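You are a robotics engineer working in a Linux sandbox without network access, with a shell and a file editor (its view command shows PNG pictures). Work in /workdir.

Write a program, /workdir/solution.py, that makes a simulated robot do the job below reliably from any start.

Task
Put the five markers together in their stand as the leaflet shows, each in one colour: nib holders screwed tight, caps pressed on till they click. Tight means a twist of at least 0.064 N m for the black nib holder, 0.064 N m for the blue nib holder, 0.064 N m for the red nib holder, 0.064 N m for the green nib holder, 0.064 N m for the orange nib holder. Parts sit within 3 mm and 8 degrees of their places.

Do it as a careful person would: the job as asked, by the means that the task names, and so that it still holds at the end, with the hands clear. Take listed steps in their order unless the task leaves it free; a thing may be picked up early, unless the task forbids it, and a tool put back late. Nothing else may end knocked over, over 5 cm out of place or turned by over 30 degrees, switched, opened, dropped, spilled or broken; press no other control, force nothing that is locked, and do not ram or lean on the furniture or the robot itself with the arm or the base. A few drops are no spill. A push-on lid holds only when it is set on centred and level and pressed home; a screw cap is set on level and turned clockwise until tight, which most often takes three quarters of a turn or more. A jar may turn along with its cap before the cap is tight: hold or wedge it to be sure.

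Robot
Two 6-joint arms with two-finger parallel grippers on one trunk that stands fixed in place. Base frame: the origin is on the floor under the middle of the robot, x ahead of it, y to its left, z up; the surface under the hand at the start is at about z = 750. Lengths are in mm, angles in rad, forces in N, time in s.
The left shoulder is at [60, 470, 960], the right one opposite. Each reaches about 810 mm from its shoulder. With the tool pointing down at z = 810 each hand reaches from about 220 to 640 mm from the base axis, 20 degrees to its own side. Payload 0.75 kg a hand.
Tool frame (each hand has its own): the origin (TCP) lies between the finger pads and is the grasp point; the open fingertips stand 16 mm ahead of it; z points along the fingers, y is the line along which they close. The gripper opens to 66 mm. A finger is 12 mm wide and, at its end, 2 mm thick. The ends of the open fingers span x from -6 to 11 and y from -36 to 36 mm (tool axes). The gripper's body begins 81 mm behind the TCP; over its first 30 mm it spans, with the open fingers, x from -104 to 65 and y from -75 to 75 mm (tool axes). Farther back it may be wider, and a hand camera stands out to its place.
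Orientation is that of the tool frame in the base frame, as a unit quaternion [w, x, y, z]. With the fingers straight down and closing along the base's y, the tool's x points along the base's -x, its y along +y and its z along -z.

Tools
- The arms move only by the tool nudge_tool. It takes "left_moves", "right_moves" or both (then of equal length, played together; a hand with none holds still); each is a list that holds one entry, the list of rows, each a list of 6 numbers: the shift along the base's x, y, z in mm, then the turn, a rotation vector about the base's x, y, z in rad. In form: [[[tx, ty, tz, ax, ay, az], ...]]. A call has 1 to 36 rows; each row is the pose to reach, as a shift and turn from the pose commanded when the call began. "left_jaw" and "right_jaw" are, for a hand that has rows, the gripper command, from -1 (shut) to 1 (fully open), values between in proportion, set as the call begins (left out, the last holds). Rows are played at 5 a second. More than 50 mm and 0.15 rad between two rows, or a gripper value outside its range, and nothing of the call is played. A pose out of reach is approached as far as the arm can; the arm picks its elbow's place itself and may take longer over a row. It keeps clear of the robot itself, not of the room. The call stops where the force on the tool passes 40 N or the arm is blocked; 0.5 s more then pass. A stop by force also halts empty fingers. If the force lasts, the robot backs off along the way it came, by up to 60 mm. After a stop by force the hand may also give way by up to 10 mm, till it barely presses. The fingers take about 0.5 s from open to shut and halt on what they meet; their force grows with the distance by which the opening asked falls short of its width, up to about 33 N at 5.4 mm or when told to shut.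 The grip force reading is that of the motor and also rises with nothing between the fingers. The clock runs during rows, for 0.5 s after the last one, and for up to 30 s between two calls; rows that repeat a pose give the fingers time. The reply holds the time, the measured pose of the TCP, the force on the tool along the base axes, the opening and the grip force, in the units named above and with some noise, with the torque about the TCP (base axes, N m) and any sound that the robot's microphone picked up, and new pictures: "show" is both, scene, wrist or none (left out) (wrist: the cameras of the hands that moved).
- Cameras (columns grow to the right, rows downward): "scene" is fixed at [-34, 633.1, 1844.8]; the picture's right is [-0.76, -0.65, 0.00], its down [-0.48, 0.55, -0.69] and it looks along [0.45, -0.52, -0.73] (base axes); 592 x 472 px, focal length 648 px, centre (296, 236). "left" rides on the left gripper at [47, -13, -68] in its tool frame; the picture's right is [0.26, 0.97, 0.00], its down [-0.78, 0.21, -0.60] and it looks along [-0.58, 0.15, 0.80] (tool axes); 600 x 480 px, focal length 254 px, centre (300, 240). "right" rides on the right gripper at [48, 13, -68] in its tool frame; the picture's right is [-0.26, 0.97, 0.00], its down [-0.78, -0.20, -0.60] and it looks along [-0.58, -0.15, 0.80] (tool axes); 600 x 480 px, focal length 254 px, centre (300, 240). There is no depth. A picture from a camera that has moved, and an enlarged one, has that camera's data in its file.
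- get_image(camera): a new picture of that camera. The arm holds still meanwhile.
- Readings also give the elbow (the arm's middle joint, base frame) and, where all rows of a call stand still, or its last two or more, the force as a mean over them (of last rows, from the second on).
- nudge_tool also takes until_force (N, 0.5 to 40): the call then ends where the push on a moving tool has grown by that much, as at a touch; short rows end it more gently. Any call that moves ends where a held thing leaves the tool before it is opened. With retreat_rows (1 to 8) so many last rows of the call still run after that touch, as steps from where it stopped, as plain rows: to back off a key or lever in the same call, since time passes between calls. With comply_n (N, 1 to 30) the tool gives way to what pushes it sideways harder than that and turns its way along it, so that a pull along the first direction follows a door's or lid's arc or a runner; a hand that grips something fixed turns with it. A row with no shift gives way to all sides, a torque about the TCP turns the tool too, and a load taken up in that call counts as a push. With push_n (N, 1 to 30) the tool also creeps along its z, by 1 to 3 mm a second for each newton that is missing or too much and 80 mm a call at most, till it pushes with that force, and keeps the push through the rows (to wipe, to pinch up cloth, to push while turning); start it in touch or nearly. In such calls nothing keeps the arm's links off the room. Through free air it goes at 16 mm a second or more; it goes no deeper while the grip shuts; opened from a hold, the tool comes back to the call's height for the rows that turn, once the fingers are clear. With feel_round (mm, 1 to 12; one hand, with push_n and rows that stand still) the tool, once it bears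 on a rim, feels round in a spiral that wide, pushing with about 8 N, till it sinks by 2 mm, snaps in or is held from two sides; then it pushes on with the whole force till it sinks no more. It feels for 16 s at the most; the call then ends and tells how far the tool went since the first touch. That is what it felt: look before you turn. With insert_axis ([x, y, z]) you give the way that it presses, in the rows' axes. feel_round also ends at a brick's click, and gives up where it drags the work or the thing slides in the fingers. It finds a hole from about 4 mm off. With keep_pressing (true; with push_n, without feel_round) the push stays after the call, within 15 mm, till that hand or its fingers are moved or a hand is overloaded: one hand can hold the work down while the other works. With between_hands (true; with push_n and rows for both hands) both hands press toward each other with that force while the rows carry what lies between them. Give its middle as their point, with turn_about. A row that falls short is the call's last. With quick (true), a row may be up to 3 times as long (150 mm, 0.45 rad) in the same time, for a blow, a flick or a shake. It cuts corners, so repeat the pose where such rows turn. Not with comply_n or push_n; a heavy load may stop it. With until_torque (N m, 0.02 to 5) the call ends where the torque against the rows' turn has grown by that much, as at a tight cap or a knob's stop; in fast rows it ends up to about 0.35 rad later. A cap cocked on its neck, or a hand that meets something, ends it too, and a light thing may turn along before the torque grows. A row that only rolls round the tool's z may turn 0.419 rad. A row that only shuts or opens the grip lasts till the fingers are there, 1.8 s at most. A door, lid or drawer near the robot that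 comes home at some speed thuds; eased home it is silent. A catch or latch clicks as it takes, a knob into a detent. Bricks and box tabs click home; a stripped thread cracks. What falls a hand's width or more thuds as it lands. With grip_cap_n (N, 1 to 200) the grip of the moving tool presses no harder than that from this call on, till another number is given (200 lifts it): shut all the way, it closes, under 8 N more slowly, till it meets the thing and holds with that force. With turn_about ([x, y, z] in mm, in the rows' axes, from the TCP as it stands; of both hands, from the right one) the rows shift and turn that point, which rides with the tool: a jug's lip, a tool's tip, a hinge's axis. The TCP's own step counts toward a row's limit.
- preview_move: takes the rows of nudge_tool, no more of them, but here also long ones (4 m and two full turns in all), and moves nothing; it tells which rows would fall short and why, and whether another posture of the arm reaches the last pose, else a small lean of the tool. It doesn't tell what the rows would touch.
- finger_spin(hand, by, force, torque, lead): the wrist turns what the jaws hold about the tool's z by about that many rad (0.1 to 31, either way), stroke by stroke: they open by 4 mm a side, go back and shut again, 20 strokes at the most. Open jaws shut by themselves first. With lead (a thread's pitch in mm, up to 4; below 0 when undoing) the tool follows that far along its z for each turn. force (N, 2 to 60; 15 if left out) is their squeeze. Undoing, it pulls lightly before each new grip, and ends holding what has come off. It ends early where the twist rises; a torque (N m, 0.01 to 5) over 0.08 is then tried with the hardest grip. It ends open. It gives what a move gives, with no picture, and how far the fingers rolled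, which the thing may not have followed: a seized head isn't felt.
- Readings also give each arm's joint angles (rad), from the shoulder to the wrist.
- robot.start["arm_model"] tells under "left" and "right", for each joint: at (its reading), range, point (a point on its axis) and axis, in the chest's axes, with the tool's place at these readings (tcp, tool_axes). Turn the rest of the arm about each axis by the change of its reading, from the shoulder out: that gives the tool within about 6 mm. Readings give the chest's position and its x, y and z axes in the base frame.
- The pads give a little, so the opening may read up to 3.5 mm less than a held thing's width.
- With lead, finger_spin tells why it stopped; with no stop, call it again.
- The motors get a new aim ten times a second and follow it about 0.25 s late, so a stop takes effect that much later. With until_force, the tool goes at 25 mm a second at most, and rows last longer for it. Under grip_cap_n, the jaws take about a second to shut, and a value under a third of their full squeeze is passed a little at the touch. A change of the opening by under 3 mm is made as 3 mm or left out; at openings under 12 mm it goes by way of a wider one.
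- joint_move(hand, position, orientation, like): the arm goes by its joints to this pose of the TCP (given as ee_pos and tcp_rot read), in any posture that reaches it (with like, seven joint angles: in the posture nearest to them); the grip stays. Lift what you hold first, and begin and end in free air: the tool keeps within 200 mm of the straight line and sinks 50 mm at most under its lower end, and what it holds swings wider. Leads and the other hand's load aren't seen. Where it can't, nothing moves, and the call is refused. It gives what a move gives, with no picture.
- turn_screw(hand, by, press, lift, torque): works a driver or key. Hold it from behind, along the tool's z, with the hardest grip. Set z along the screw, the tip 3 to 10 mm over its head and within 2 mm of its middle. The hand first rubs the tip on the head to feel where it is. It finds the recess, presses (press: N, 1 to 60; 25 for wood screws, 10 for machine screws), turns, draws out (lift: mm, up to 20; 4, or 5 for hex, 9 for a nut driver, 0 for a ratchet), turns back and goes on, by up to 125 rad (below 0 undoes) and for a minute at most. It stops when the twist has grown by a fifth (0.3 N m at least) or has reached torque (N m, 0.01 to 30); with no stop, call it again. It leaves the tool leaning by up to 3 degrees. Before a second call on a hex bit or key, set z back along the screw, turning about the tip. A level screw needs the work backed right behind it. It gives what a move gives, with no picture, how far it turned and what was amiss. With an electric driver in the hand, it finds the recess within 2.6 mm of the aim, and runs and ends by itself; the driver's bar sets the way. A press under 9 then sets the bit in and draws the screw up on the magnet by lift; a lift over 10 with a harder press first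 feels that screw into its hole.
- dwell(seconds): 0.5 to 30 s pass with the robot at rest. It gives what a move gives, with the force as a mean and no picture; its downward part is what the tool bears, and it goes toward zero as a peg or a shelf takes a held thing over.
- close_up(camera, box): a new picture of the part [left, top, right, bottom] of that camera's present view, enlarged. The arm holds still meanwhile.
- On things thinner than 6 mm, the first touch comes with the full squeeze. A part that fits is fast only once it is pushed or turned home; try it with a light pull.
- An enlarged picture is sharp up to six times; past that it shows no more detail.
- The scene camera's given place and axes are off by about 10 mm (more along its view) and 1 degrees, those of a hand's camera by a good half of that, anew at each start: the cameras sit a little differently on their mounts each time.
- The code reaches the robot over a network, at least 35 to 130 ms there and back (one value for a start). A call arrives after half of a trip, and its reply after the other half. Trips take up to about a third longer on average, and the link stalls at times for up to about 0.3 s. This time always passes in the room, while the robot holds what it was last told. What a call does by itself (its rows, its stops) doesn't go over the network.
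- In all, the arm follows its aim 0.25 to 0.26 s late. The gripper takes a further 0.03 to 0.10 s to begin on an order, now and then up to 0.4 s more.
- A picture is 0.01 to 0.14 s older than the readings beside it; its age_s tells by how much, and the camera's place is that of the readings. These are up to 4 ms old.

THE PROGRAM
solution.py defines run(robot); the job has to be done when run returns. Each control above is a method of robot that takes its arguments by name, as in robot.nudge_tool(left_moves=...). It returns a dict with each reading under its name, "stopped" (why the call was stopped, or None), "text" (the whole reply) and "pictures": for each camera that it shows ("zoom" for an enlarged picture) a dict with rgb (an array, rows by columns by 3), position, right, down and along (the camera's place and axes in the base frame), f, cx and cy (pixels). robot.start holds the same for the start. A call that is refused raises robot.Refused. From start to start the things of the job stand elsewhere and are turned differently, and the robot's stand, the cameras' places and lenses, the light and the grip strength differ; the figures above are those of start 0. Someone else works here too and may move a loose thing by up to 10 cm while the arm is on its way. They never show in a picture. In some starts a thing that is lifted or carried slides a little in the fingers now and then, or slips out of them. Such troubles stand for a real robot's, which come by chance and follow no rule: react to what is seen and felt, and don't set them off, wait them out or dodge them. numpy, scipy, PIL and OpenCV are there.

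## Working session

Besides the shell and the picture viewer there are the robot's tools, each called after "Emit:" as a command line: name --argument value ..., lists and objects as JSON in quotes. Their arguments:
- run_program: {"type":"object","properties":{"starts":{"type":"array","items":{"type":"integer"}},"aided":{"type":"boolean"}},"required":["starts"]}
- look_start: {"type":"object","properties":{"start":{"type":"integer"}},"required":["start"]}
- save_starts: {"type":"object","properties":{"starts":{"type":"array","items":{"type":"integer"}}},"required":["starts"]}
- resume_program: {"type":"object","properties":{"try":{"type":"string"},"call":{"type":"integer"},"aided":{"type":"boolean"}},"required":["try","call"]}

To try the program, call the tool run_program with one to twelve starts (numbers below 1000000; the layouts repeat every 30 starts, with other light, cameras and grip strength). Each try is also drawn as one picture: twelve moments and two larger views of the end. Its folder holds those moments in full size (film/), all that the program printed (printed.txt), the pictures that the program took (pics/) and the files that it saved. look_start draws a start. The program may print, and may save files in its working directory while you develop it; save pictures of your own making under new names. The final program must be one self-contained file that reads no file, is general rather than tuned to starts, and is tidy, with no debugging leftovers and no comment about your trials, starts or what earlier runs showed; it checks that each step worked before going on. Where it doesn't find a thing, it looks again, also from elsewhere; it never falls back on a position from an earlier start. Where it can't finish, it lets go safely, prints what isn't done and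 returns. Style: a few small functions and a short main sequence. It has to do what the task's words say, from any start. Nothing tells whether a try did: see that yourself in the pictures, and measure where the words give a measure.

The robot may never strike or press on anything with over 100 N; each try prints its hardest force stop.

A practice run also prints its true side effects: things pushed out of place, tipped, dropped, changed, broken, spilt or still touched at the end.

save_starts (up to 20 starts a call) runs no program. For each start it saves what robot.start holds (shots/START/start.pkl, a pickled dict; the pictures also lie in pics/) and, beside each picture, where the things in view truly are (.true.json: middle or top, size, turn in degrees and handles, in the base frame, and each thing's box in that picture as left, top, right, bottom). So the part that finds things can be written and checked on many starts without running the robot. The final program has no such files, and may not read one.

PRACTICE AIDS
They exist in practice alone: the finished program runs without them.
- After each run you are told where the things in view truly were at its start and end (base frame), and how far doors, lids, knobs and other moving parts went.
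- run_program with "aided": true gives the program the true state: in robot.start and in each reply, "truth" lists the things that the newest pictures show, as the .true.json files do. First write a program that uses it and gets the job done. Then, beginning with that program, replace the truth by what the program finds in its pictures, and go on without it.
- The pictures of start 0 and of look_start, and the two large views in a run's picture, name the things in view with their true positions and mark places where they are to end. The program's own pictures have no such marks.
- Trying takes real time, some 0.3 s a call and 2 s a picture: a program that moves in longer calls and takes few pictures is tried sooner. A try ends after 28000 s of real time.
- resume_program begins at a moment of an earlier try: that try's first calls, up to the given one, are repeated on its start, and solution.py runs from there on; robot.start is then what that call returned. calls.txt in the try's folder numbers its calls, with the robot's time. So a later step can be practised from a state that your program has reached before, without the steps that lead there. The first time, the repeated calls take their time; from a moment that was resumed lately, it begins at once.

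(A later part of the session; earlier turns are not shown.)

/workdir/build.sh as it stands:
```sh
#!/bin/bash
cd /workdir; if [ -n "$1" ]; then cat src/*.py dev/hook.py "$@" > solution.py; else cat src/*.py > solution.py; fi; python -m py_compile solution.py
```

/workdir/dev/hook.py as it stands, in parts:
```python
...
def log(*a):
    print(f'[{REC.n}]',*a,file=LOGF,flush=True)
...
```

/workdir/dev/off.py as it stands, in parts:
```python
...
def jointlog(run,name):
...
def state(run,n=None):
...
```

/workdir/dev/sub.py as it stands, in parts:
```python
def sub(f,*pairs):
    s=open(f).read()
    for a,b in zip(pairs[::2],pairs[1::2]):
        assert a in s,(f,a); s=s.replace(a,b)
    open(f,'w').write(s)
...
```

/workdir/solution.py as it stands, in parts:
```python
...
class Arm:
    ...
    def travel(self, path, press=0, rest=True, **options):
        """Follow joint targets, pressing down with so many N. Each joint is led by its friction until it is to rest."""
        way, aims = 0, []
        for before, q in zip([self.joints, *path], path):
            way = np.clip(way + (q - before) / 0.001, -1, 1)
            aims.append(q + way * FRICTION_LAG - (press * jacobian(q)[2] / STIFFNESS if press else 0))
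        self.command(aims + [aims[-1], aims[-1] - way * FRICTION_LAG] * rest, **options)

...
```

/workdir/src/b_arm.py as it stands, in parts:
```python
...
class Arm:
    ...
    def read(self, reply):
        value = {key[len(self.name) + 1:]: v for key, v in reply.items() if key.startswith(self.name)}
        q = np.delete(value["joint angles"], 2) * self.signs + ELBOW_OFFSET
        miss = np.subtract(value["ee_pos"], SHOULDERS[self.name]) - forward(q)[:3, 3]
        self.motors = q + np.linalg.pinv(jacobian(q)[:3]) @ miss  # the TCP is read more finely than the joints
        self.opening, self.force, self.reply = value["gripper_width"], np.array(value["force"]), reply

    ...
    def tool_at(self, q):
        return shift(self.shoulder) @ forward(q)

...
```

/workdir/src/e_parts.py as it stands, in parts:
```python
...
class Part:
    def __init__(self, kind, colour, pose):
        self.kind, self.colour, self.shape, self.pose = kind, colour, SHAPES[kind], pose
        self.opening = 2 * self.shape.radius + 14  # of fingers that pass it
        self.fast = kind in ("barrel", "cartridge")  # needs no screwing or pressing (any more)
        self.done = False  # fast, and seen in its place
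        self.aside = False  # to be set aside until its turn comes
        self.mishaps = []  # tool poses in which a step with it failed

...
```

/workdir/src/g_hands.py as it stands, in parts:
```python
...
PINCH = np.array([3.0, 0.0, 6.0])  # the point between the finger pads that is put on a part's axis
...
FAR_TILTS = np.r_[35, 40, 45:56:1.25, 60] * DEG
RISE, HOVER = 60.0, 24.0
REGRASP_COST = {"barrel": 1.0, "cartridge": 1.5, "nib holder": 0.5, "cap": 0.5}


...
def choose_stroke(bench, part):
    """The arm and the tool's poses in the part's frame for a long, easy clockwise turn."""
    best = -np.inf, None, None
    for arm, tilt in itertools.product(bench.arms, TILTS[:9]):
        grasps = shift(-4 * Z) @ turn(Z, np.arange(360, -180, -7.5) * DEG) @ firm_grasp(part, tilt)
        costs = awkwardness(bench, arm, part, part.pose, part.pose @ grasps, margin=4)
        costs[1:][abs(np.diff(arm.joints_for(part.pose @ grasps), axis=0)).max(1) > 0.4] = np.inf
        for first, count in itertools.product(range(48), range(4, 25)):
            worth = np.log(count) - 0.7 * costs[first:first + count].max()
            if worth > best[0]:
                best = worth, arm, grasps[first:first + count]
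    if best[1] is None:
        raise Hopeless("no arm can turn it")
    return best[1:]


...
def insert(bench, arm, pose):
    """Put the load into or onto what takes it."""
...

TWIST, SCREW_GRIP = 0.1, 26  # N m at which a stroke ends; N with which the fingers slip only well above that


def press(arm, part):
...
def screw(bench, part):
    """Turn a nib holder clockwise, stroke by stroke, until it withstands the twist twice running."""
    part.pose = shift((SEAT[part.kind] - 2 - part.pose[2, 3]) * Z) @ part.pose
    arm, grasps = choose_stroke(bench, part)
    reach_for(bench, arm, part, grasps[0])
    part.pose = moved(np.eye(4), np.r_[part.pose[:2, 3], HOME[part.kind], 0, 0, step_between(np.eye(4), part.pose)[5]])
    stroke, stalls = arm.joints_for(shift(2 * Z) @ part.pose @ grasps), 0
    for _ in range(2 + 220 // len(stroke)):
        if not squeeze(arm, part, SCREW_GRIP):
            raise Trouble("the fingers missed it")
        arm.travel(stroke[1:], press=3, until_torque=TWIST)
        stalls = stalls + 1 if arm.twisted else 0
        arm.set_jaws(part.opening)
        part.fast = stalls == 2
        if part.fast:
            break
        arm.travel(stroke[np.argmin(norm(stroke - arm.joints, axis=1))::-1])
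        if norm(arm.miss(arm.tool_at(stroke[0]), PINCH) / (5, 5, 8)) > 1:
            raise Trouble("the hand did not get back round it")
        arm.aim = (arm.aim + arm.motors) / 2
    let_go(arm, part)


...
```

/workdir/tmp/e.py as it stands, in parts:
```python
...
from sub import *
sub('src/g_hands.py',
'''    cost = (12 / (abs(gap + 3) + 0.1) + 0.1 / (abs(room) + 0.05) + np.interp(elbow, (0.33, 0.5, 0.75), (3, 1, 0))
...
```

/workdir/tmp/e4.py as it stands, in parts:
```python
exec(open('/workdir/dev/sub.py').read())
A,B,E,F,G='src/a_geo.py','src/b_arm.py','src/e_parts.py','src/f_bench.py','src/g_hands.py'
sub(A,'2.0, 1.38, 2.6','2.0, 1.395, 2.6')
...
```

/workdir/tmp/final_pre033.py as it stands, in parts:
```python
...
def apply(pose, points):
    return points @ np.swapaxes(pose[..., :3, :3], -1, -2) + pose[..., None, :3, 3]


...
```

View /workdir/tmp/m.png

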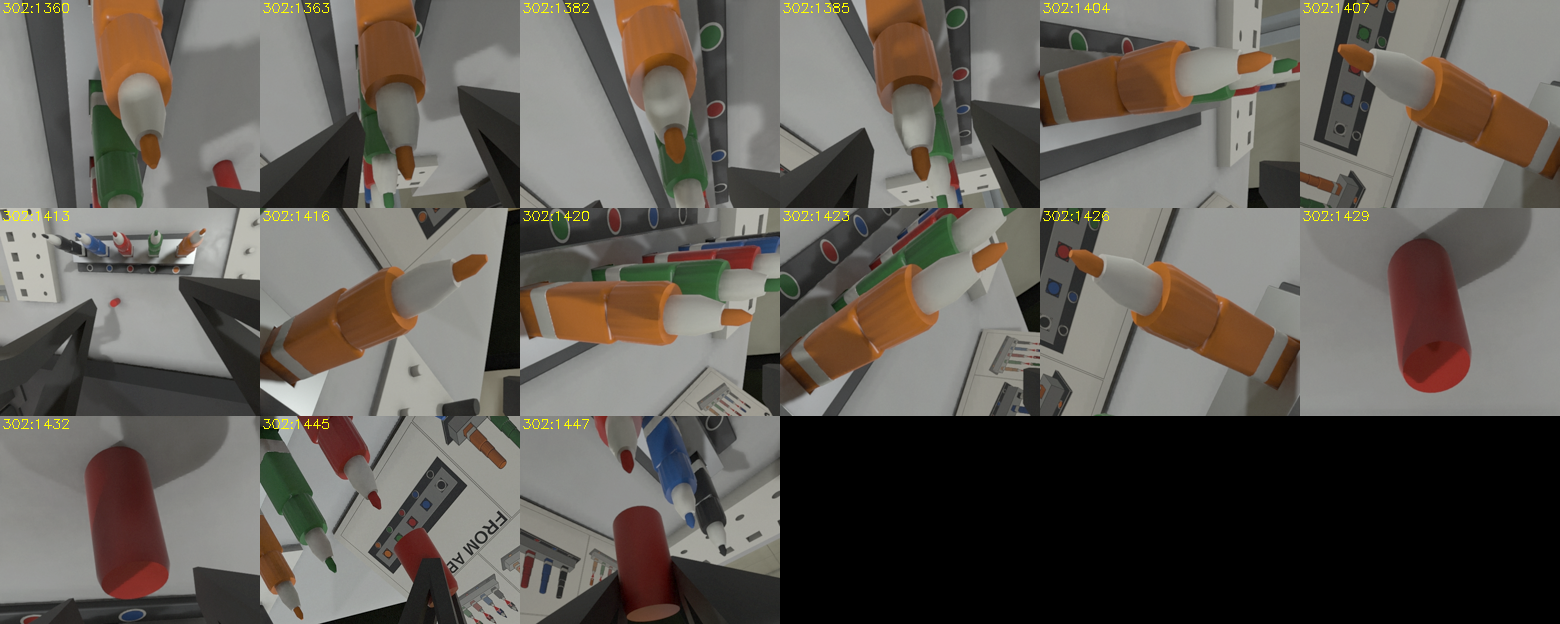

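Emit:
run_program --starts '[302,305,310]'

```text
start 302: the program ran to its end; ended at 2853 s after 1579 calls; force stops 0; side effects: none; picture: runs/035_start302/film.png
truly, at the start (base frame, mm): black barrel middle [440.0, 210.0, 794.0], turned -162.0 degrees; black ink cartridge middle [562.0, 260.0, 800.0], turned -90.0 degrees; blue barrel middle [614.0, 340.0, 799.0], turned -90.0 degrees; blue ink cartridge middle [406.0, 260.0, 800.0], turned -90.0 degrees; red ink cartridge middle [614.0, 260.0, 800.0], turned -90.0 degrees; green barrel middle [458.0, 340.0, 799.0], turned -90.0 degrees; green ink cartridge middle [510.0, 260.0, 800.0], turned -90.0 degrees; orange barrel middle [695.0, 331.0, 794.0], turned -27.0 degrees; orange ink cartridge middle [458.0, 260.0, 800.0], turned -90.0 degrees; black nib holder middle [601.0, -125.0, 777.0], turned -160.0 degrees; black marker cap middle [614.0, -340.0, 777.0], turned -90.0 degrees; blue nib holder middle [386.0, -24.0, 777.0], turned -108.0 degrees; blue marker cap middle [572.0, -395.0, 760.0], turned -177.0 degrees; red nib holder middle [704.0, -326.0, 777.0], turned 69.0 degrees; red marker cap middle [387.0, 39.0, 769.0], turned -61.0 degrees; green nib holder middle [505.0, -438.0, 777.0], turned 97.0 degrees
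truly, at the end (base frame, mm): black barrel middle [515.0, 116.0, 804.0], turned 0.0 degrees; black ink cartridge middle [515.0, 116.0, 815.0], turned -99.0 degrees; blue barrel middle [515.0, 58.0, 804.0], turned 180.0 degrees; blue ink cartridge middle [514.0, 58.0, 815.0], turned 147.0 degrees; red barrel middle [515.0, 0.0, 804.0], turned -180.0 degrees; red ink cartridge middle [515.0, 0.0, 815.0], turned -55.0 degrees; green barrel middle [515.0, -58.0, 804.0], turned 180.0 degrees; green ink cartridge middle [514.0, -59.0, 815.0], turned -33.0 degrees; orange barrel middle [515.0, -116.0, 804.0], turned 180.0 degrees; orange ink cartridge middle [515.0, -116.0, 815.0], turned 69.0 degrees; black nib holder middle [515.0, 116.0, 868.0], turned -103.0 degrees; black marker cap middle [515.0, 116.0, 884.0], turned -11.0 degrees; blue marker cap middle [515.0, 58.0, 884.0], turned -49.0 degrees; green nib holder middle [515.0, -58.0, 868.0], turned 91.0 degrees; green marker cap middle [515.0, -58.0, 884.0], turned 35.0 degrees; orange nib holder middle [515.0, -116.0, 868.0], turned 147.0 degrees
All five markers are assembled.

start 305: the program ran to its end; ended at 2660 s after 1488 calls; force stops 0; side effects: none; picture: runs/035_start305/film.png
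truly, at the start (base frame, mm): black barrel middle [538.0, 406.0, 794.0], turned 40.0 degrees; black ink cartridge middle [562.0, 260.0, 800.0], turned -90.0 degrees; blue barrel middle [614.0, 340.0, 799.0], turned -90.0 degrees; blue ink cartridge middle [406.0, 260.0, 800.0], turned -90.0 degrees; red barrel middle [406.0, 340.0, 799.0], turned -90.0 degrees; red ink cartridge middle [614.0, 260.0, 800.0], turned -90.0 degrees; green barrel middle [458.0, 340.0, 799.0], turned -90.0 degrees; green ink cartridge middle [510.0, 260.0, 800.0], turned -90.0 degrees; orange barrel middle [682.0, 360.0, 794.0], turned 91.0 degrees; orange ink cartridge middle [458.0, 260.0, 800.0], turned -90.0 degrees; black nib holder middle [714.0, -380.0, 777.0], turned 180.0 degrees; black marker cap middle [614.0, -340.0, 777.0], turned -90.0 degrees; blue nib holder middle [630.0, -254.0, 785.0], turned -134.0 degrees; blue marker cap middle [403.0, -227.0, 777.0], turned -8.0 degrees; red nib holder middle [387.0, -156.0, 777.0], turned 36.0 degrees; red marker cap middle [525.0, -416.0, 769.0], turned -126.0 degrees
truly, at the end (base frame, mm): black barrel middle [515.0, 116.0, 804.0], turned -90.0 degrees; blue barrel middle [515.0, 58.0, 804.0], turned -90.0 degrees; red barrel middle [515.0, 0.0, 804.0], turned 180.0 degrees; green barrel middle [515.0, -58.0, 804.0], turned -91.0 degrees; orange barrel middle [515.0, -116.0, 804.0], turned 0.0 degrees; black nib holder middle [515.0, 116.0, 868.0], turned -146.0 degrees; black marker cap middle [515.0, 116.0, 884.0], turned 72.0 degrees; blue nib holder middle [515.0, 58.0, 868.0], turned -154.0 degrees; blue marker cap middle [515.0, 58.0, 884.0], turned 102.0 degrees; red nib holder middle [515.0, 0.0, 868.0],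 turned 116.0 degrees; red marker cap middle [515.0, 0.0, 884.0], turned -174.0 degrees; green nib holder middle [515.0, -58.0, 868.0], turned -132.0 degrees; green marker cap middle [515.0, -58.0, 884.0], turned -133.0 degrees; orange nib holder middle [515.0, -116.0, 868.0], turned -43.0 degrees; orange marker cap middle [515.0, -116.0, 884.0], turned 128.0 degrees; peg board middle [507.0, -301.0, 759.0], turned -90.0 degrees
All five markers are assembled.

start 310: the program ran to its end; ended at 2765 s after 1532 calls; force stops 0; side effects: none; picture: runs/035_start310/film.png
truly, at the start (base frame, mm): black barrel middle [386.0, 130.0, 794.0], turned 40.0 degrees; black ink cartridge middle [562.0, 210.0, 800.0], turned -90.0 degrees; blue barrel middle [614.0, 290.0, 799.0], turned -90.0 degrees; blue ink cartridge middle [406.0, 210.0, 800.0], turned -90.0 degrees; red barrel middle [406.0, 290.0, 799.0], turned -90.0 degrees; red ink cartridge middle [614.0, 210.0, 800.0], turned -90.0 degrees; green barrel middle [458.0, 290.0, 799.0], turned -90.0 degrees; green ink cartridge middle [510.0, 210.0, 800.0], turned -90.0 degrees; orange barrel middle [640.0, 101.0, 794.0], turned -127.0 degrees; orange ink cartridge middle [458.0, 210.0, 800.0], turned -90.0 degrees; black nib holder middle [692.0, -334.0, 777.0], turned -81.0 degrees; black marker cap middle [614.0, -390.0, 777.0], turned -90.0 degrees; blue nib holder middle [682.0, -461.0, 777.0], turned 23.0 degrees; blue marker cap middle [424.0, -157.0, 769.0], turned 60.0 degrees; red nib holder middle [569.0, -325.0, 785.0], turned -122.0 degrees; red marker cap middle [607.0, -451.0, 760.0], turned -11.0 degrees
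truly, at the end (base frame, mm): black barrel middle [515.0, 66.0, 804.0], turned -90.0 degrees; black ink cartridge middle [515.0, 66.0, 815.0], turned -79.0 degrees; blue barrel middle [515.0, 8.0, 804.0], turned -90.0 degrees; blue ink cartridge middle [515.0, 8.0, 815.0], turned 172.0 degrees; red barrel middle [515.0, -50.0, 804.0], turned -180.0 degrees; red ink cartridge middle [515.0, -50.0, 815.0], turned -61.0 degrees; green barrel middle [515.0, -108.0, 804.0], turned -90.0 degrees; green ink cartridge middle [515.0, -108.0, 815.0], turned -35.0 degrees; orange barrel middle [515.0, -166.0, 804.0], turned 90.0 degrees; orange ink cartridge middle [515.0, -166.0, 815.0], turned -134.0 degrees; black nib holder middle [515.0, 66.0, 868.0], turned 70.0 degrees; black marker cap middle [515.0, 66.0, 884.0], turned 3.0 degrees; blue nib holder middle [515.0, 8.0, 868.0], turned -2.0 degrees; blue marker cap middle [515.0, 8.0, 884.0], turned 140.0 degrees; red nib holder middle [515.0, -50.0, 868.0], turned -118.0 degrees; red marker cap middle [515.0, -50.0, 884.0], turned 67.0 degrees
All five markers are assembled.
```

```bash
cd /workdir && ./build.sh; for s in 302 305 310; do echo "## $s"; ./lg 035_start$s | awk '/== orange nib/{f=1} /== red cap/{f=0} f' | grep -v '#' | cut -c1-150; done; sed -n 1270,1345p runs/034_start302/calls.txt | tr '\n' ';' | sed 's/ s nudge_tool//g'
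```

```text
## 302
[1170] == orange nib holder t 2193 wall 3058 cpu 104
[1170] grasp right tilt 30 at 22.0 q [-0.1 0.8 1.7 0.7 0.9 -2.2] cost [0.7] [-56.8 -393.6 -0.5]
[1184] lower 6 [2.6 0.2 -0.5] [-0. -0.4 0. ] 
[1186] stop final [0. -116. 96.] q [0.5 0.8 1.1 0.5 0.9 -1.1] cost [0.5] open 21.1
[1197] lower 4 [0. -0. -0.2] [-0.2 0.5 -0.3] 
[1199] lower 2 [-0.5 -0.1 -0.3] [-0.1 0.5 -0.4] 
[1201] lower 2 [0.3 0.7 0. ] [-0.1 0.6 -0.4] 
[1204] stroke right tilt 30 deg 120.0 cost 0.8
[1219] lower 7 [-1.2 -0.1 0.2] [0. 0.2 -0.2] 
[1221] turn [-0.6 -0.3 4.9] [-1.2 2.3 4.3] -120 21.8 21.8 
[1223] ! TROUBLE the hand did not get back round it
[1226] stroke right tilt 30 deg 97.5 cost 0.9
[1238] lower 5 [-1.8 0.3 -1.6] [-0.5 0.4 0.2] 
[1240] turn [-1.5 0.5 1.2] [-0.9 3.1 0.4] -98 20.7 20.7 
[1244] turn [-0.6 -0.5 -1. ] [-2.4 3.3 -1.1] -98 20.7 20.7 
[1248] turn [0.1 0.3 -1.1] [-2.7 2.5 -0.9] -98 21.5 20.7 
[1252] turn [-0.4 0.1 0.1] [-1.3 2.8 -0.2] -98 21.5 20.7 
[1256] turn [0.3 0.3 -0.2] [-1.3 3.3 -0.5] -97 21.5 20.7 
[1260] turn [-0.3 -0.1 0.1] [-1.7 2.9 -0.3] -98 21.5 20.7 
[1264] turn [-0.8 -0.4 -0.2] [-1.9 3.1 -0.8] -97 21.5 20.7 
[1268] turn [-0.2 -0.2 -0.2] [-1.8 3. -0.5] -97 21.5 20.7 
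[1272] turn [-0.5 0.5 -1. ] [-1.2 3. -1. ] -97 21.5 20.7 
[1276] turn [0.6 -0.3 0.3] [-2.3 3.2 -0.2] -97 21.5 21.5 
[1280] turn [0.4 0.7 1.8] [-0.2 0.8 1.1] -57 21.8 21.5 TWIST -0.00
[1284] turn [-2.4 -1.9 0.3] [-2.2 0.2 0.6] -15 21.8 21.1 TWIST -0.15
[1293] gap orange nib holder -0.76
## 305
[1125] == orange nib holder t 2047 wall 2846 cpu 101
[1125] grasp right tilt 30 at 22.0 q [1. 0.9 1.3 -0.7 0.7 1.4] cost [0.8] [-105.7 -51. -0.3]
[1139] lower 6 [-0.3 1.3 0.5] [0.2 -0.3 0.3] 
[1141] stop final [0. -116. 96.] q [0.5 0.9 1.1 0.5 0.9 -1. ] cost [0.5] open 21.2
[1153] lower 5 [-1. -0.2 -0.7] [-0.3 0.3 0.2] 
[1154] lower 1 [-0.5 0.3 0.4] [-0.3 0.3 0.2] 
[1157] lower 3 [-0.2 1. -0.6] [-0.3 0.2 0.4] 
[1160] stroke right tilt 35 deg 120.0 cost 1.0
[1174] lower 6 [-1.1 0. -1.5] [-0.4 0.1 0. ] 
[1176] turn [-1.2 0.1 1.8] [-1.3 2.8 1.6] -120 21.2 20.8 
[1180] turn [-0.9 0.3 2. ] [-0.3 2.9 1.3] -120 22.1 22.1 
[1184] turn [0.8 -0.2 2.6] [0.3 1. 1.9] -120 21.6 21.6 
[1188] turn [-0.6 0.5 -2. ] [-2.2 2.3 -1.6] -120 20.8 20.8 
[1192] turn [-0.9 0.3 2.4] [1.1 2.7 1.7] -120 21.8 21.8 
[1196] turn [0.6 -0.1 1.9] [-0.1 0.9 0.4] -120 21.8 21.6 
[1200] turn [-0.1 0.2 -1.2] [-1.2 2.1 -1.1] -120 21.0 20.8 
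[1204] turn [0.5 -0.6 -0.1] [-0.8 2.9 -0.6] -120 21.8 22.1 
[1208] turn [-0. 0.5 0.8] [1.4 0.2 -0. ] -120 21.6 20.8 
[1212] turn [0.1 -0.1 0.7] [-1.3 -0.8 2.4] -15 21.6 22.1 TWIST -0.05
[1216] turn [-0.3 -1.4 -4.8] [0.4 -1.7 -2.4] -4 21.4 22.1 TWIST -0.03
[1225] gap orange nib holder -0.83
## 310
[1142] == orange nib holder t 2078 wall 2877 cpu 97
[1142] grasp right tilt 30 at 22.0 q [0.9 1. 1.1 0.5 0.6 -0.9] cost [0.8] [-135.3 81.7 -0.4]
[1156] lower 6 [-0.2 0.1 0.1] [-0. 0.1 0.2] 
[1158] stop final [0. -116. 96.] q [0.4 0.9 1.1 0.6 1. -1.4] cost [0.5] open 21.8
[1170] lower 5 [0.1 0.2 -1.8] [-0.4 0.7 -0.2] 
[1171] lower 1 [-0.1 0.4 0.7] [-0.4 0.5 -0. ] 
[1173] lower 2 [-0.7 -0.1 0.7] [-0.5 0.6 -0.1] 
[1176] stroke right tilt 30 deg 127.5 cost 1.0
[1190] lower 6 [-0.2 -0.3 -0. ] [-0.2 0.1 0.3] 
[1192] turn [0.4 -0.7 2.3] [-0.5 2.7 1.1] -128 20.8 20.8 
[1196] turn [0.6 0.5 3.9] [1.7 1.4 2.8] -127 21.2 21.0 
[1200] turn [-0.1 -0.2 -1.7] [-2.1 1.7 -2.6] -128 22.0 21.8 
[1204] turn [-0.6 -0.2 -0.1] [-1.1 2.1 -0.7] -128 22.0 22.0 
[1208] turn [0.5 -0. 3.2] [2. 0.4 2.4] -128 22.0 22.0 
[1212] turn [0.2 -0.8 -1. ] [-1.1 0.2 -1.8] -128 21.8 21.2 
[1216] turn [-0.1 -0.7 -0.5] [0.2 2.1 -0.8] -127 20.8 20.8 
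[1220] turn [-0.3 -1. 0.1] [-0.7 1.4 -0.3] -127 21.2 21.0 
[1224] turn [0. 0.2 -0.5] [-2.4 -0.8 -0.4] -61 21.8 22.0 TWIST -0.13
[1228] turn [1.7 0.8 1.3] [-0.3 0.9 3.6] -4 20.5 20.8 TWIST 0.07
[1237] gap orange nib holder -0.53
1270 2358.3;1271 2365.0;1272 2366.1;1273 2370.5;1274 2371.7;1275 2379.8;1276 2381.0;1277 2385.4;1278 2386.5;1279 2393.5;1280 2394.6;1281 2399.0;1282 2400.2;1283 2407.9;1284 2409.1;1285 2413.4;1286 2414.6;1287 2420.5;1288 2421.6;1289 2426.0;1290 2427.2;1291 2429.1;1292 2431.0;1293 2432.1 s dwell;1294 2432.1 s close_up;1295 2433.7;1296 2434.8 s dwell;1297 2434.8 s close_up;1298 2436.0;1299 2436.8;1300 2437.6;1301 2438.3;1302 2439.1;1303 2439.8;1304 2440.6;1305 2441.3;1306 2442.5;1307 2449.5;1308 2450.6;1309 2455.1;1310 2456.1 s dwell;1311 2457.2 s dwell;1312 2458.9;1313 2461.3;1314 2462.3 s dwell;1315 2462.3 s close_up;1316 2463.8;1317 2464.8 s dwell;1318 2464.8 s close_up;1319 2466.1;1320 2466.8;1321 2467.6;1322 2468.3;1323 2469.1;1324 2469.8;1325 2470.6;1326 2471.8;1327 2473.2;1328 2474.5;1329 2476.1;1330 2477.2;1331 2478.6;1332 2480.0;1333 2481.1;1334 2483.1;1335 2487.5;1336 2488.5 s dwell;1337 2488.6 s close_up;1338 2495.7;1339 2496.7 s dwell;1340 2496.8 s close_up;1341 2498.2 s dwell;1342 2499.3 s dwell;1343 2501.0;1344 2505.0;1345 2506.1 s dwell;
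```

```bash
cd /workdir && cat > tmp/st.py <<'E'
import glob,re,sys,numpy as np
np.set_printoptions(suppress=True,precision=1,linewidth=200)
num=lambda s:np.array([float(x) for x in re.findall(r'-?\d+\.?\d*',s)])
for d in sorted(sum([glob.glob(f'runs/{r}_start*') for r in sys.argv[1:]],[])):
    out=[]
    for l in open(d+'/log.txt'):
        if ' == ' in l: part=l.split('== ')[1][:3]
        if ' stroke ' in l: w=l.split();cur=[];out.append((part,w[2][0],w[4],w[6],cur))
        if ' turn ' in l: cur.append(num(l.split('turn')[1])[:6])
    print(d[5:].replace('_start',':'),' | '.join(f"{p} {a}{t}/{float(g):.0f} {np.linalg.norm(np.array(c)[:,:2],axis=1).max():.1f} {np.linalg.norm(np.array(c)[:,3:5],axis=1).max():.1f}" for p,a,t,g,c in out if c))
E
python tmp/st.py 031 033 035
```

```text
031:26 red r45/52 2.4 3.7 | blu l35/60 3.6 3.0 | gre r35/68 2.5 3.3 | bla l35/98 3.4 3.8 | ora r35/98 2.7 4.5
031:27 red l25/112 4.6 4.0 | blu l25/128 2.3 3.1 | gre r45/52 3.7 3.7 | bla l15/165 3.7 3.6 | ora r40/75 3.9 2.8
031:28 red l40/68 2.4 3.5 | blu l30/90 3.4 4.0 | gre r30/82 1.9 3.3 | bla l30/120 1.8 4.0 | ora r30/112 3.2 4.6
031:50 red l40/75 1.8 3.8 | blu l30/98 5.2 4.1 | gre r30/90 2.3 3.8 | bla l30/120 2.0 3.5 | ora r30/120 1.9 3.7
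031:51 red l40/75 2.7 3.1 | blu l30/90 2.3 3.6 | gre r35/105 1.8 3.3 | bla l30/120 2.3 3.8 | ora r30/112 3.5 3.4
031:52 red r30/120 2.2 3.1 | blu l45/45 2.3 2.3 | gre r25/128 0.9 3.9 | bla l40/82 1.4 3.3 | ora r15/150 0.9 3.3
031:53 red r45/52 2.2 3.0 | blu l40/75 4.7 3.1 | gre r40/82 1.8 3.3 | bla l35/98 6.3 3.8 | ora r35/98 3.0 4.2
031:54 red r25/120 1.9 3.1 | blu l45/60 2.6 3.4 | gre r30/135 1.4 3.5 | bla l40/82 6.2 3.9 | ora r15/165 1.4 4.1
031:55 red r30/82 1.6 2.7 | blu l35/75 3.5 3.6 | gre r30/112 4.0 3.4 | bla l30/105 2.6 4.2 | ora r30/128 1.1 8.3
031:58 red l40/68 2.0 3.7 | blu l30/82 2.2 4.2 | gre r30/82 2.6 3.1 | bla l30/120 2.9 4.5 | ora r30/112 2.9 3.6
033:30 red r30/128 2.0 4.6 | blu l45/52 3.8 2.6 | gre r25/128 1.6 3.3 | bla l40/82 1.8 3.1 | ora r15/158 1.9 4.2
033:33 red r45/38 2.3 2.8 | blu l40/60 2.1 3.6 | gre r40/68 1.5 3.3 | bla l40/98 2.2 4.6 | ora r35/98 3.1 3.7
033:34 red r30/90 2.3 2.8 | blu l35/60 1.7 3.2 | gre r25/112 3.3 3.4 | bla l35/105 1.7 3.3 | ora r30/135 1.2 2.9
033:41 red l35/60 4.8 3.9 | blu l30/90 2.0 3.4 | gre r35/105 1.6 3.2 | bla l30/120 3.1 2.2 | ora r30/112 2.8 3.4
033:42 red l30/90 2.6 3.3 | blu l30/112 4.1 10.3 | gre r35/68 2.1 3.8 | bla l30/128 4.9 3.1 | ora r35/105 1.9 11.7
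033:44 red l30/128 1.5 2.4 | blu l25/128 3.4 3.2 | gre r45/52 3.4 3.0 | bla l15/165 3.7 2.9 | ora r40/82 3.2 2.4
033:56 red r45/45 2.5 3.3 | blu l35/60 2.4 3.5 | gre r40/82 2.2 3.7 | bla l35/98 2.1 4.0 | ora r35/98 1.7 4.2
033:59 red l35/60 1.7 2.2 | blu l30/98 4.7 2.6 | gre r35/90 2.2 3.4 | bla l35/128 3.1 2.8 | ora r35/112 1.6 3.4
033:67 red l35/98 4.4 3.0 | blu l30/112 2.8 3.6 | gre r40/75 2.3 6.7 | bla l30/120 5.2 4.5 | ora r35/105 1.8 4.1
033:88 red l40/68 2.1 4.9 | blu l30/82 2.0 3.8 | gre r35/105 2.3 3.9 | bla l35/120 1.8 4.1 | ora r30/112 4.1 4.0
035:302 red r40/75 2.1 3.5 | blu l35/105 2.5 8.2 | gre r30/98 2.2 4.3 | bla l30/112 3.7 3.8 | ora r30/120 0.7 2.6 | ora r30/98 3.1 4.1
035:305 red l35/60 1.7 4.0 | blu l30/90 1.9 3.9 | gre r35/105 1.7 3.5 | bla l30/112 4.0 4.3 | ora r35/120 1.4 3.2
035:310 red r30/75 2.6 2.8 | blu l40/82 2.2 3.7 | gre r30/112 2.7 2.7 | bla l35/105 1.4 3.5 | ora r30/128 1.9 2.7
```

```bash
cd /workdir && cat > tmp/tw.py <<'E'
exec(open('/workdir/dev/off.py').read())
def show(run,name,lo,hi):
    b=state(run,lo);a=b.arms[name=='right']
    print('##',run)
    for j in jointlog(run,name):
        if lo<=j['n']<=hi:
            c=j['c'];kw=c['call'][1];p=apply(a.tool_at(j['q']+a.errors[:6]),PINCH)[0];pa=apply(a.tool_at(j['aim']+a.errors[:6]),PINCH)[0]
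            print(j['n'],c['call'][0][:5],j['rows'],'T' if 'until_torque' in kw else ' ',round(kw.get(name+'_jaw',9),1),p.round(1),'aim',pa.round(1),'F',c[name+'_force'],c[name+'_gripper_width'],(c['stopped'] or '')[:60])
if __name__=='__main__':
    for a in sys.argv[1:]:
        r,n,lo,hi=a.split(':');show(r,n,int(lo),int(hi))
E
python tmp/tw.py 035_start302:right:1217:1226; grep -n "turn" runs/033_start42/log.txt runs/035_start302/log.txt runs/031_start55/log.txt runs/033_start67/log.txt | grep -B1 TWIST | cut -d/ -f2- | sed 's/  */ /g; s/log.txt:[0-9]*://'
```

```text
## 035_start302
1217 nudge 1   9 [   0.2 -115.6  120.3] aim [  -4. -117.  115.] F [1.9, 0.3, 4.9] 37.0 
1218 nudge 1   9 [  -1.4 -115.8  116. ] aim [  -4.5 -117.1  112. ] F [3.1, 0.7, 4.2] 37.0 
1219 nudge 1   9 [  -1.8 -115.9  113.8] aim [  -4.1 -117.1  109.5] F [-6.3, -4.1, 3.2] 37.0 
1220 nudge 3   -1.0 [  -1.2 -116.   115.2] aim [  -0.8 -118.3  123.7] F [5.5, 1.9, -0.5] 21.8 
1221 nudge 18 T 9 [  -1.8 -113.4  114.6] aim [  -1.5 -119.9  114.9] F [-0.4, 0.3, 0.0] 21.8 
1222 nudge 3   0.1 [   1.1 -114.2  126. ] aim [  -0.8 -116.2  124.5] F [-11.9, -12.6, 0.9] 37.7 
1223 nudge 19   9 [   1.9 -116.   118. ] aim [   0.4 -118.1  120.2] F [6.0, 2.2, 0.9] 37.7 
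1224 dwell 0   9 [   2.3 -115.8  118. ] aim [   0.4 -118.1  120.2] F [10.3, 5.1, 0.7] 37.7 
1225 dwell 0   9 [   2.2 -115.8  117.9] aim [   0.4 -118.1  120.2] F [8.4, 3.8, 0.6] 37.7 
1226 nudge 6   9 [   4.  -114.6  159.6] aim [   0.4 -118.1  165.2] F [14.8, 6.4, 1.8] 37.7 
033_start42/[722] turn [-0.1 0.5 -2.2] [ 1.2 2.8 -2. ] -90 21.8 21.5 
033_start42/[726] turn [-0.3 0.5 -0.7] [ 2. 1.1 -1.1] -89 21.5 21.5 TWIST -0.11
033_start42/[730] turn [-1.4 0. 4.9] [1.7 0.2 2.3] -38 22.0 21.0 TWIST -0.09
--
033_start42/[855] turn [-0.6 0.1 0.4] [ 2.6 0.6 -0.2] -113 20.8 20.8 
033_start42/[859] turn [ 0.5 0.6 -0.6] [ 1.8 -2.8 -1.5] -93 22.2 21.0 TWIST -0.06
033_start42/[863] turn [-4.1 -0.1 0.2] [-6.8 -7.8 -1.1] -113 21.2 17.5 
033_start42/[867] turn [-1.6 0.4 -0.9] [-1.6 0. 2.3] -3 21.0 21.5 TWIST -0.10
033_start42/[871] turn [-0.4 1.1 -4.5] [-0.5 1.1 -2. ] -5 21.0 21.8 TWIST -0.05
--
033_start42/[988] turn [-0.6 1.2 -0.9] [-1.4 0.9 -1. ] -67 22.0 22.0 
033_start42/[992] turn [-0.2 0.9 2.3] [-1.1 0.3 4.8] -14 21.2 21.8 TWIST -0.13
033_start42/[996] turn [1.3 0.5 0.2] [-0.6 0.9 2.9] -5 20.5 20.8 TWIST -0.07
--
033_start42/[1087] turn [-1. 0.5 -0.6] [ 3. 0.6 -1.3] -128 21.0 20.8 
033_start42/[1091] turn [0.5 0.5 0.5] [ 2.6 -1.1 0.1] -70 21.0 21.5 TWIST -0.07
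033_start42/[1095] turn [-4.5 1.9 -2.3] [-2.1 1.8 -3.3] -18 22.5 20.8 TWIST -0.19
--
033_start42/[1190] turn [-0.2 0.9 1.2] [-0.5 2.3 1.1] -105 21.5 21.5 
033_start42/[1194] turn [ 0.5 -1. -0.7] [-1.5 -0.4 -0.6] -37 20.8 20.8 TWIST -0.14
033_start42/[1198] turn [ 0.9 -0.2 0. ] [ 8.4 -8.1 -2.1] -106 21.5 17.2 
033_start42/[1202] turn [ 0.9 -0.1 0. ] [-0.9 -0.8 2. ] -5 21.5 21.8 TWIST -0.05
033_start42/[1206] turn [ 0.5 -0.7 -1.3] [-0.6 -0.9 0.1] -5 21.5 22.0 TWIST 0.00
--
035_start302/[789] turn [-0.1 -0.5 -1. ] [ 2.4 0.1 -1.3] -74 21.8 20.7 
035_start302/[793] turn [0.7 1.4 1.8] [-1. 0.6 1.1] -21 21.8 20.7 TWIST -0.10
035_start302/[797] turn [0.6 0.1 0.7] [-1.5 0.5 0.9] -18 21.8 20.7 TWIST -0.12
--
035_start302/[892] turn [ 0.3 0.2 -0.1] [2.5 2.3 0.1] -105 21.8 21.8 
035_start302/[896] turn [ 1.4 -0.1 3.3] [1.7 0.9 1.9] -46 21.1 20.7 TWIST -0.05
035_start302/[900] turn [-2.1 -1.4 -2.7] [ 1.6 5.4 -3.7] -104 20.7 21.8 
035_start302/[904] turn [-1. 0.2 0.6] [-1.3 0.5 2.4] -4 20.7 21.1 TWIST -0.08
035_start302/[908] turn [1.6 0.6 0.1] [-4.6 -6.8 -0.9] -106 20.7 18.5 
035_start302/[912] turn [-0.4 -0.6 -2.7] [-0. 0.5 -0.2] -3 20.7 21.1 TWIST -0.04
035_start302/[916] turn [-1. -0.6 -2.3] [-1.7 0.3 -1.5] -3 20.7 21.5 TWIST -0.02
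--
035_start302/[1024] turn [ 0.2 0.2 -0.8] [-3. 1.9 -1.2] -97 21.8 22.2 
035_start302/[1028] turn [-0. -0.2 0.3] [-1.9 -0.1 0.6] -30 21.8 20.7 TWIST -0.09
035_start302/[1032] turn [1. 1. 0.1] [-1.3 -0.9 -0.1] -27 22.2 20.7 TWIST -0.10
--
035_start302/[1153] turn [ 0.2 -0. -0.6] [ 2.5 1.3 -1. ] -112 20.7 20.7 
035_start302/[1157] turn [-0.1 0.3 -0.2] [ 2.8 0.4 -0.1] -67 21.8 21.8 TWIST -0.08
035_start302/[1161] turn [-3.7 0.4 -1. ] [-3.5 -0.5 1. ] -3 21.1 21.1 TWIST -0.11
--
035_start302/[1276] turn [ 0.6 -0.3 0.3] [-2.3 3.2 -0.2] -97 21.5 21.5 
035_start302/[1280] turn [0.4 0.7 1.8] [-0.2 0.8 1.1] -57 21.8 21.5 TWIST -0.00
035_start302/[1284] turn [-2.4 -1.9 0.3] [-2.2 0.2 0.6] -15 21.8 21.1 TWIST -0.15
--
031_start55/[820] turn [0.1 0.6 1. ] [-0.4 2.1 0.5] -82 21.2 21.2 
031_start55/[824] turn [-0. -0. -0.3] [-0.9 0.2 -0.4] -26 22.0 22.0 TWIST -0.12
031_start55/[828] turn [-0.1 -1.2 -1.9] [-1.7 -0. 0.3] -11 21.2 20.9 TWIST -0.11
--
031_start55/[938] turn [ 0.2 0.1 -0.9] [ 1.1 1.8 -0.9] -75 21.8 21.8 
031_start55/[942] turn [ 1.6 -1.2 3.6] [ 2.6 -2.5 2.9] -47 21.2 21.5 TWIST 0.04
031_start55/[946] turn [-3.1 1.6 0.2] [-2.7 0.4 2.7] -4 21.5 21.8 TWIST -0.09
--
031_start55/[1038] turn [-0.2 0.3 3.4] [1.3 1.6 2.6] -113 20.9 20.9 
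031_start55/[1042] turn [-0.6 -0.1 -2. ] [ 2.9 1.8 -2.9] -91 22.3 20.9 TWIST -0.06
031_start55/[1046] turn [-2.6 -3. 4.3] [-0.9 -2.1 3.1] -3 21.8 21.5 TWIST -0.11
--
031_start55/[1140] turn [ 0.9 -0.2 1.5] [ 1.5 -0.2 0.5] -106 21.8 21.5 
031_start55/[1144] turn [ 0. -1.2 -0.4] [ 1. 1.4 -0.8] -41 22.0 22.0 TWIST -0.04
031_start55/[1148] turn [-2.6 -0.4 -1. ] [-2.9 1.8 -0.2] -18 22.0 21.2 TWIST -0.14
--
031_start55/[1240] turn [0.5 0.2 1.3] [ 6.5 -5.1 1. ] -128 22.0 18.6 
031_start55/[1244] turn [-0.2 0.6 -1.8] [-1.1 -0.1 1. ] -5 21.2 22.0 TWIST 0.04
031_start55/[1248] turn [-0.5 -0.7 -3.4] [-1.2 0.3 -1.1] -5 21.5 22.0 TWIST 0.12
--
033_start67/[706] turn [0.6 0.3 4.2] [ 0.1 -0.7 3.4] -98 21.6 21.4 
033_start67/[710] turn [ 0.3 1.3 -0.7] [ 2.1 -1.5 -2.4] -72 22.1 20.8 TWIST -0.09
033_start67/[714] turn [-4.4 0.1 0.2] [-1.5 2. -1.1] -20 22.5 20.8 TWIST -0.09
--
033_start67/[837] turn [ 0. 0.2 -0.2] [ 1.6 1. -0.4] -112 22.1 22.1 
033_start67/[841] turn [-0.5 0.4 -2.2] [ 1.9 1.2 -2.5] -69 20.7 20.8 TWIST -0.10
033_start67/[845] turn [-2.8 0.1 -0.9] [-2.7 2.4 -0.1] -26 22.3 21.0 TWIST -0.09
--
033_start67/[965] turn [-0.6 0.1 0.9] [ 6. -2.9 1.1] -75 21.6 18.3 
033_start67/[969] turn [-0. 0.1 0.4] [-1.5 0.5 2.3] -15 21.4 20.8 TWIST -0.13
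033_start67/[973] turn [ 1.4 -1.6 -2.4] [-1.2 -0.1 -1.6] -14 21.8 20.8 TWIST -0.11
--
033_start67/[1064] turn [0.8 0. 0.9] [2.9 1.3 0. ] -120 20.7 20.6 
033_start67/[1068] turn [ 0. -0. 0.4] [ 2.3 1.4 -0.1] -47 21.9 20.8 TWIST -0.05
033_start67/[1072] turn [-5.1 1.1 -3. ] [-4.5 0.5 -1.5] -4 21.0 21.4 TWIST -0.08
--
033_start67/[1167] turn [-0.3 -0.1 -1. ] [-1.9 1.7 -1.6] -105 22.1 21.8 
033_start67/[1171] turn [-0.1 -0.2 0.6] [-1.9 0.7 0.5] -45 21.9 22.1 TWIST -0.07
033_start67/[1175] turn [ 0.3 -1.8 -3. ] [-2.2 -0.7 -0.3] -31 22.3 21.1 TWIST -0.08
```

```bash
cd /workdir && ./pv 6 260 034_start306:1498-1512 034_start306:1520-1534 034_start309:1498-1512 034_start309:1521-1535 034_start315:1612-1628 034_start315:1650-1665; ./lg 033_start56 | awk '/== black cap/{f=1} /== orange cap/{f=0} f' | grep -v '#' | cut -c1-150 | head -20; grep -h "! search\|! found" runs/0{22,23,24,25,26,27,28}_start{6,9,15,156,159}/log.txt 2>/dev/null
```

```text
[1601] == black cap t 2909 wall 3392 cpu 141
[1601] grasp right tilt 30 at 28.0 q [0.3 1.1 1. -0.3 0.6 0.6] cost [0.6] [107.7 -338. 6.3]
[1613] lower 5 [-1.2 0.3 0. ] [-0.1 0.7 0.3] 
[1615] stop RELAY [-232.2 4. 0. ] q [0.9 0.9 1.3 0.7 0.7 -1.5] cost [0.7] open 19.8
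[1627] lower 5 [-0.9 -0.9 -0.7] [-0.3 0.4 0. ] 
[1630] grasp left tilt 30 at 28.0 q [-0.9 0.9 1.3 -0.7 0.7 1.5] cost [0.7] [-232.2 4. 0. ]
[1634] ! TROUBLE it is not where it was
[1637] ! search black cap
[1663] cand black cap 0s 0.79 [-181.1 -8.6 -0.7]
[1672] ! found [-180.3 -8.5 -0.7]
[1672] grasp left tilt 30 at 28.0 q [-1.1 1. 1.2 0.6 0.7 -1.2] cost [0.7] [-180.3 -8.5 -0.7]
[1685] lower 5 [-0.2 0.6 -0.5] [0.2 -0. 0.3] 
[1687] stop final [0.2 115.7 118. ] q [-0.6 0.9 1. -0.3 0.8 0.5] cost [0.6] open 19.8
[1698] lower 4 [0.9 0.3 -0.3] [0.4 0.5 0.5] 
[1700] lower 2 [-0.2 -0.5 0.3] [0.2 0.5 0.2] 
[1704] lower 4 [0.2 0.7 0.2] [0.2 0.4 0.6] 
[1707] heard snap
[1707] press 2 [2.6 -1. -1.3 -0.7 -0.6 0.5] [6.7 -3.4 10.5] True
[1717] gap black cap -0.33
[1039] ! search black nib holder
[1074] ! found [  18.4 -210.    11. ] axis[-0.  1. -0.]
```

View /workdir/tmp/m.png

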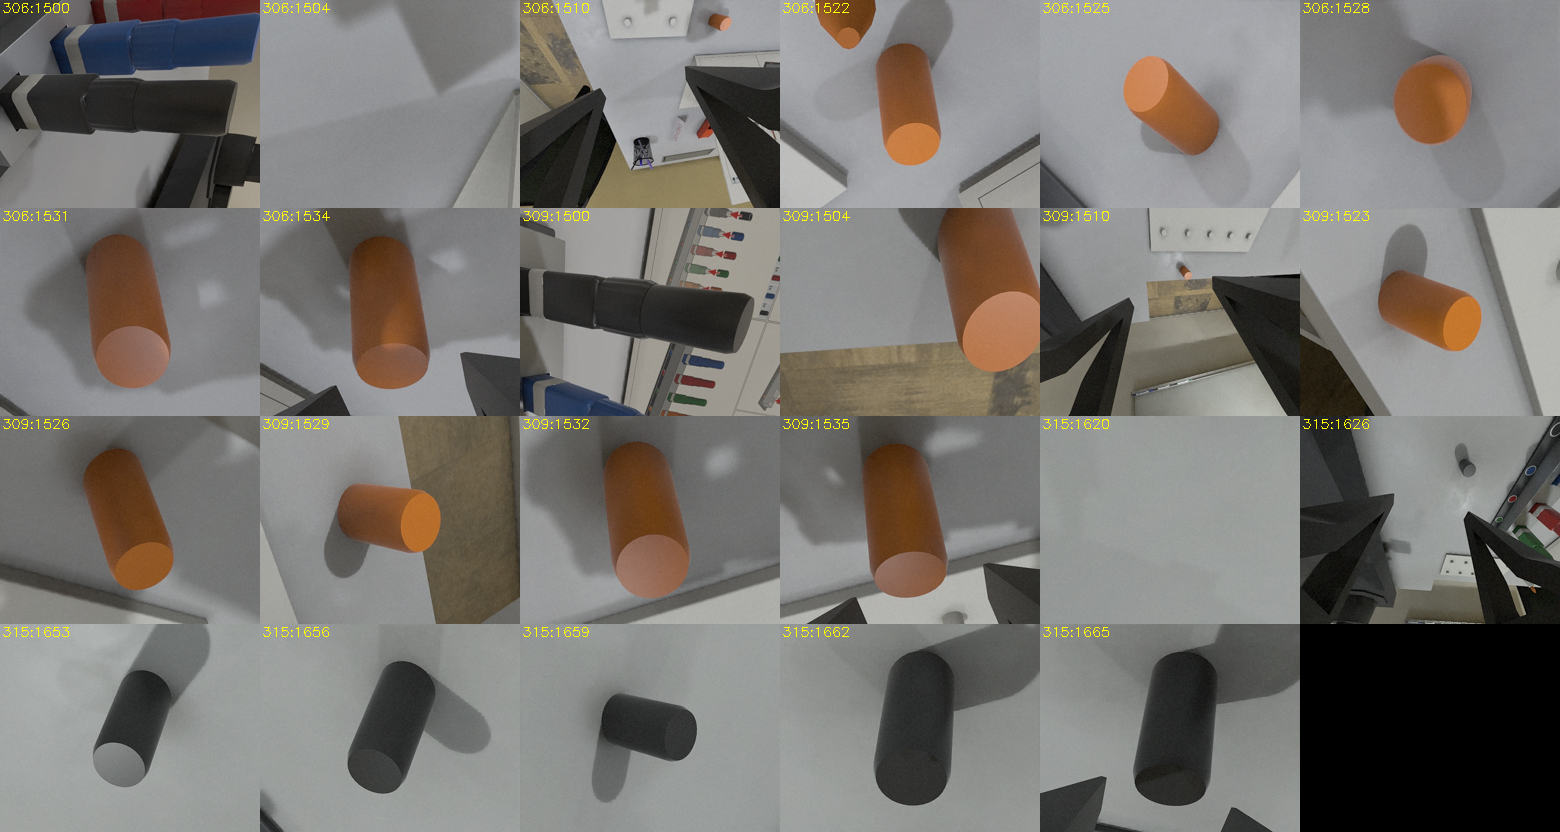

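```bash
cd /workdir && python - <<'E'
import sys;sys.path.insert(0,'dev')
from sub import *
sub('src/e_parts.py',
"""        self.done = False  # fast, and seen in its place
""","""        self.screwed = 0  # degrees so far
        self.done = False  # fast, and seen in its place
""")
sub('src/g_hands.py',
"""RISE, HOVER = 60.0, 24.0
""","""RISE, HOVER = 60.0, 24.0
STROKE_STEP = 7.5  # degrees a row
""",
"np.arange(360, -180, -7.5)","np.arange(360, -180, -STROKE_STEP)",
"""N with which the fingers slip only well above that
""","""N with which the fingers slip only well above that
THREAD, SHORT_STROKE = 1095, 40  # degrees; strokes at the thread's end are short, lest the fingers roll off the part
""",
"""    for _ in range(2 + 220 // len(stroke)):
""","""    for _ in range(10 + int(THREAD / STROKE_STEP / len(stroke[1:]))):
""",
"""        arm.travel(stroke[1:], press=3, until_torque=TWIST)
""","""        rows = stroke[1:][:int(max(0 if stalls else THREAD - part.screwed, SHORT_STROKE) / STROKE_STEP)]
        arm.travel(rows, press=3, until_torque=TWIST)
        part.screwed += STROKE_STEP * len(rows)
""")
E
sed -n '/^TWIST/,/^def fasten/p' src/g_hands.py; ./build.sh; awk 'length>120' solution.py | wc -l; ./build.sh dev/full.py
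```

```text
TWIST, SCREW_GRIP = 0.1, 26  # N m at which a stroke ends; N with which the fingers slip only well above that
THREAD, SHORT_STROKE = 1095, 40  # degrees; strokes at the thread's end are short, lest the fingers roll off the part


def press(arm, part):
    """Push the cap in the fingers down until it is heard to click or goes no farther."""
    tool = arm.tool
    for _ in range(16):
        part.fast = any(sound in str(arm.reply.get("heard")) for sound in ("snap", "click")) or arm.force[2] > 32
        if part.fast:
            break
        arm.sink(tool, PINCH, 4)


def screw(bench, part):
    """Turn a nib holder clockwise, stroke by stroke, until it withstands the twist twice running."""
    part.pose = shift((SEAT[part.kind] - 2 - part.pose[2, 3]) * Z) @ part.pose
    arm, grasps = choose_stroke(bench, part)
    reach_for(bench, arm, part, grasps[0])
    part.pose = moved(np.eye(4), np.r_[part.pose[:2, 3], HOME[part.kind], 0, 0, step_between(np.eye(4), part.pose)[5]])
    stroke, stalls = arm.joints_for(shift(2 * Z) @ part.pose @ grasps), 0
    for _ in range(10 + int(THREAD / STROKE_STEP / len(stroke[1:]))):
        if not squeeze(arm, part, SCREW_GRIP):
            raise Trouble("the fingers missed it")
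        rows = stroke[1:][:int(max(0 if stalls else THREAD - part.screwed, SHORT_STROKE) / STROKE_STEP)]
        arm.travel(rows, press=3, until_torque=TWIST)
        part.screwed += STROKE_STEP * len(rows)
        stalls = stalls + 1 if arm.twisted else 0
        arm.set_jaws(part.opening)
        part.fast = stalls == 2
        if part.fast:
            break
        arm.travel(stroke[np.argmin(norm(stroke - arm.joints, axis=1))::-1])
        if norm(arm.miss(arm.tool_at(stroke[0]), PINCH) / (5, 5, 8)) > 1:
            raise Trouble("the hand did not get back round it")
        arm.aim = (arm.aim + arm.motors) / 2
    let_go(arm, part)


def fasten(bench, part):
0
```

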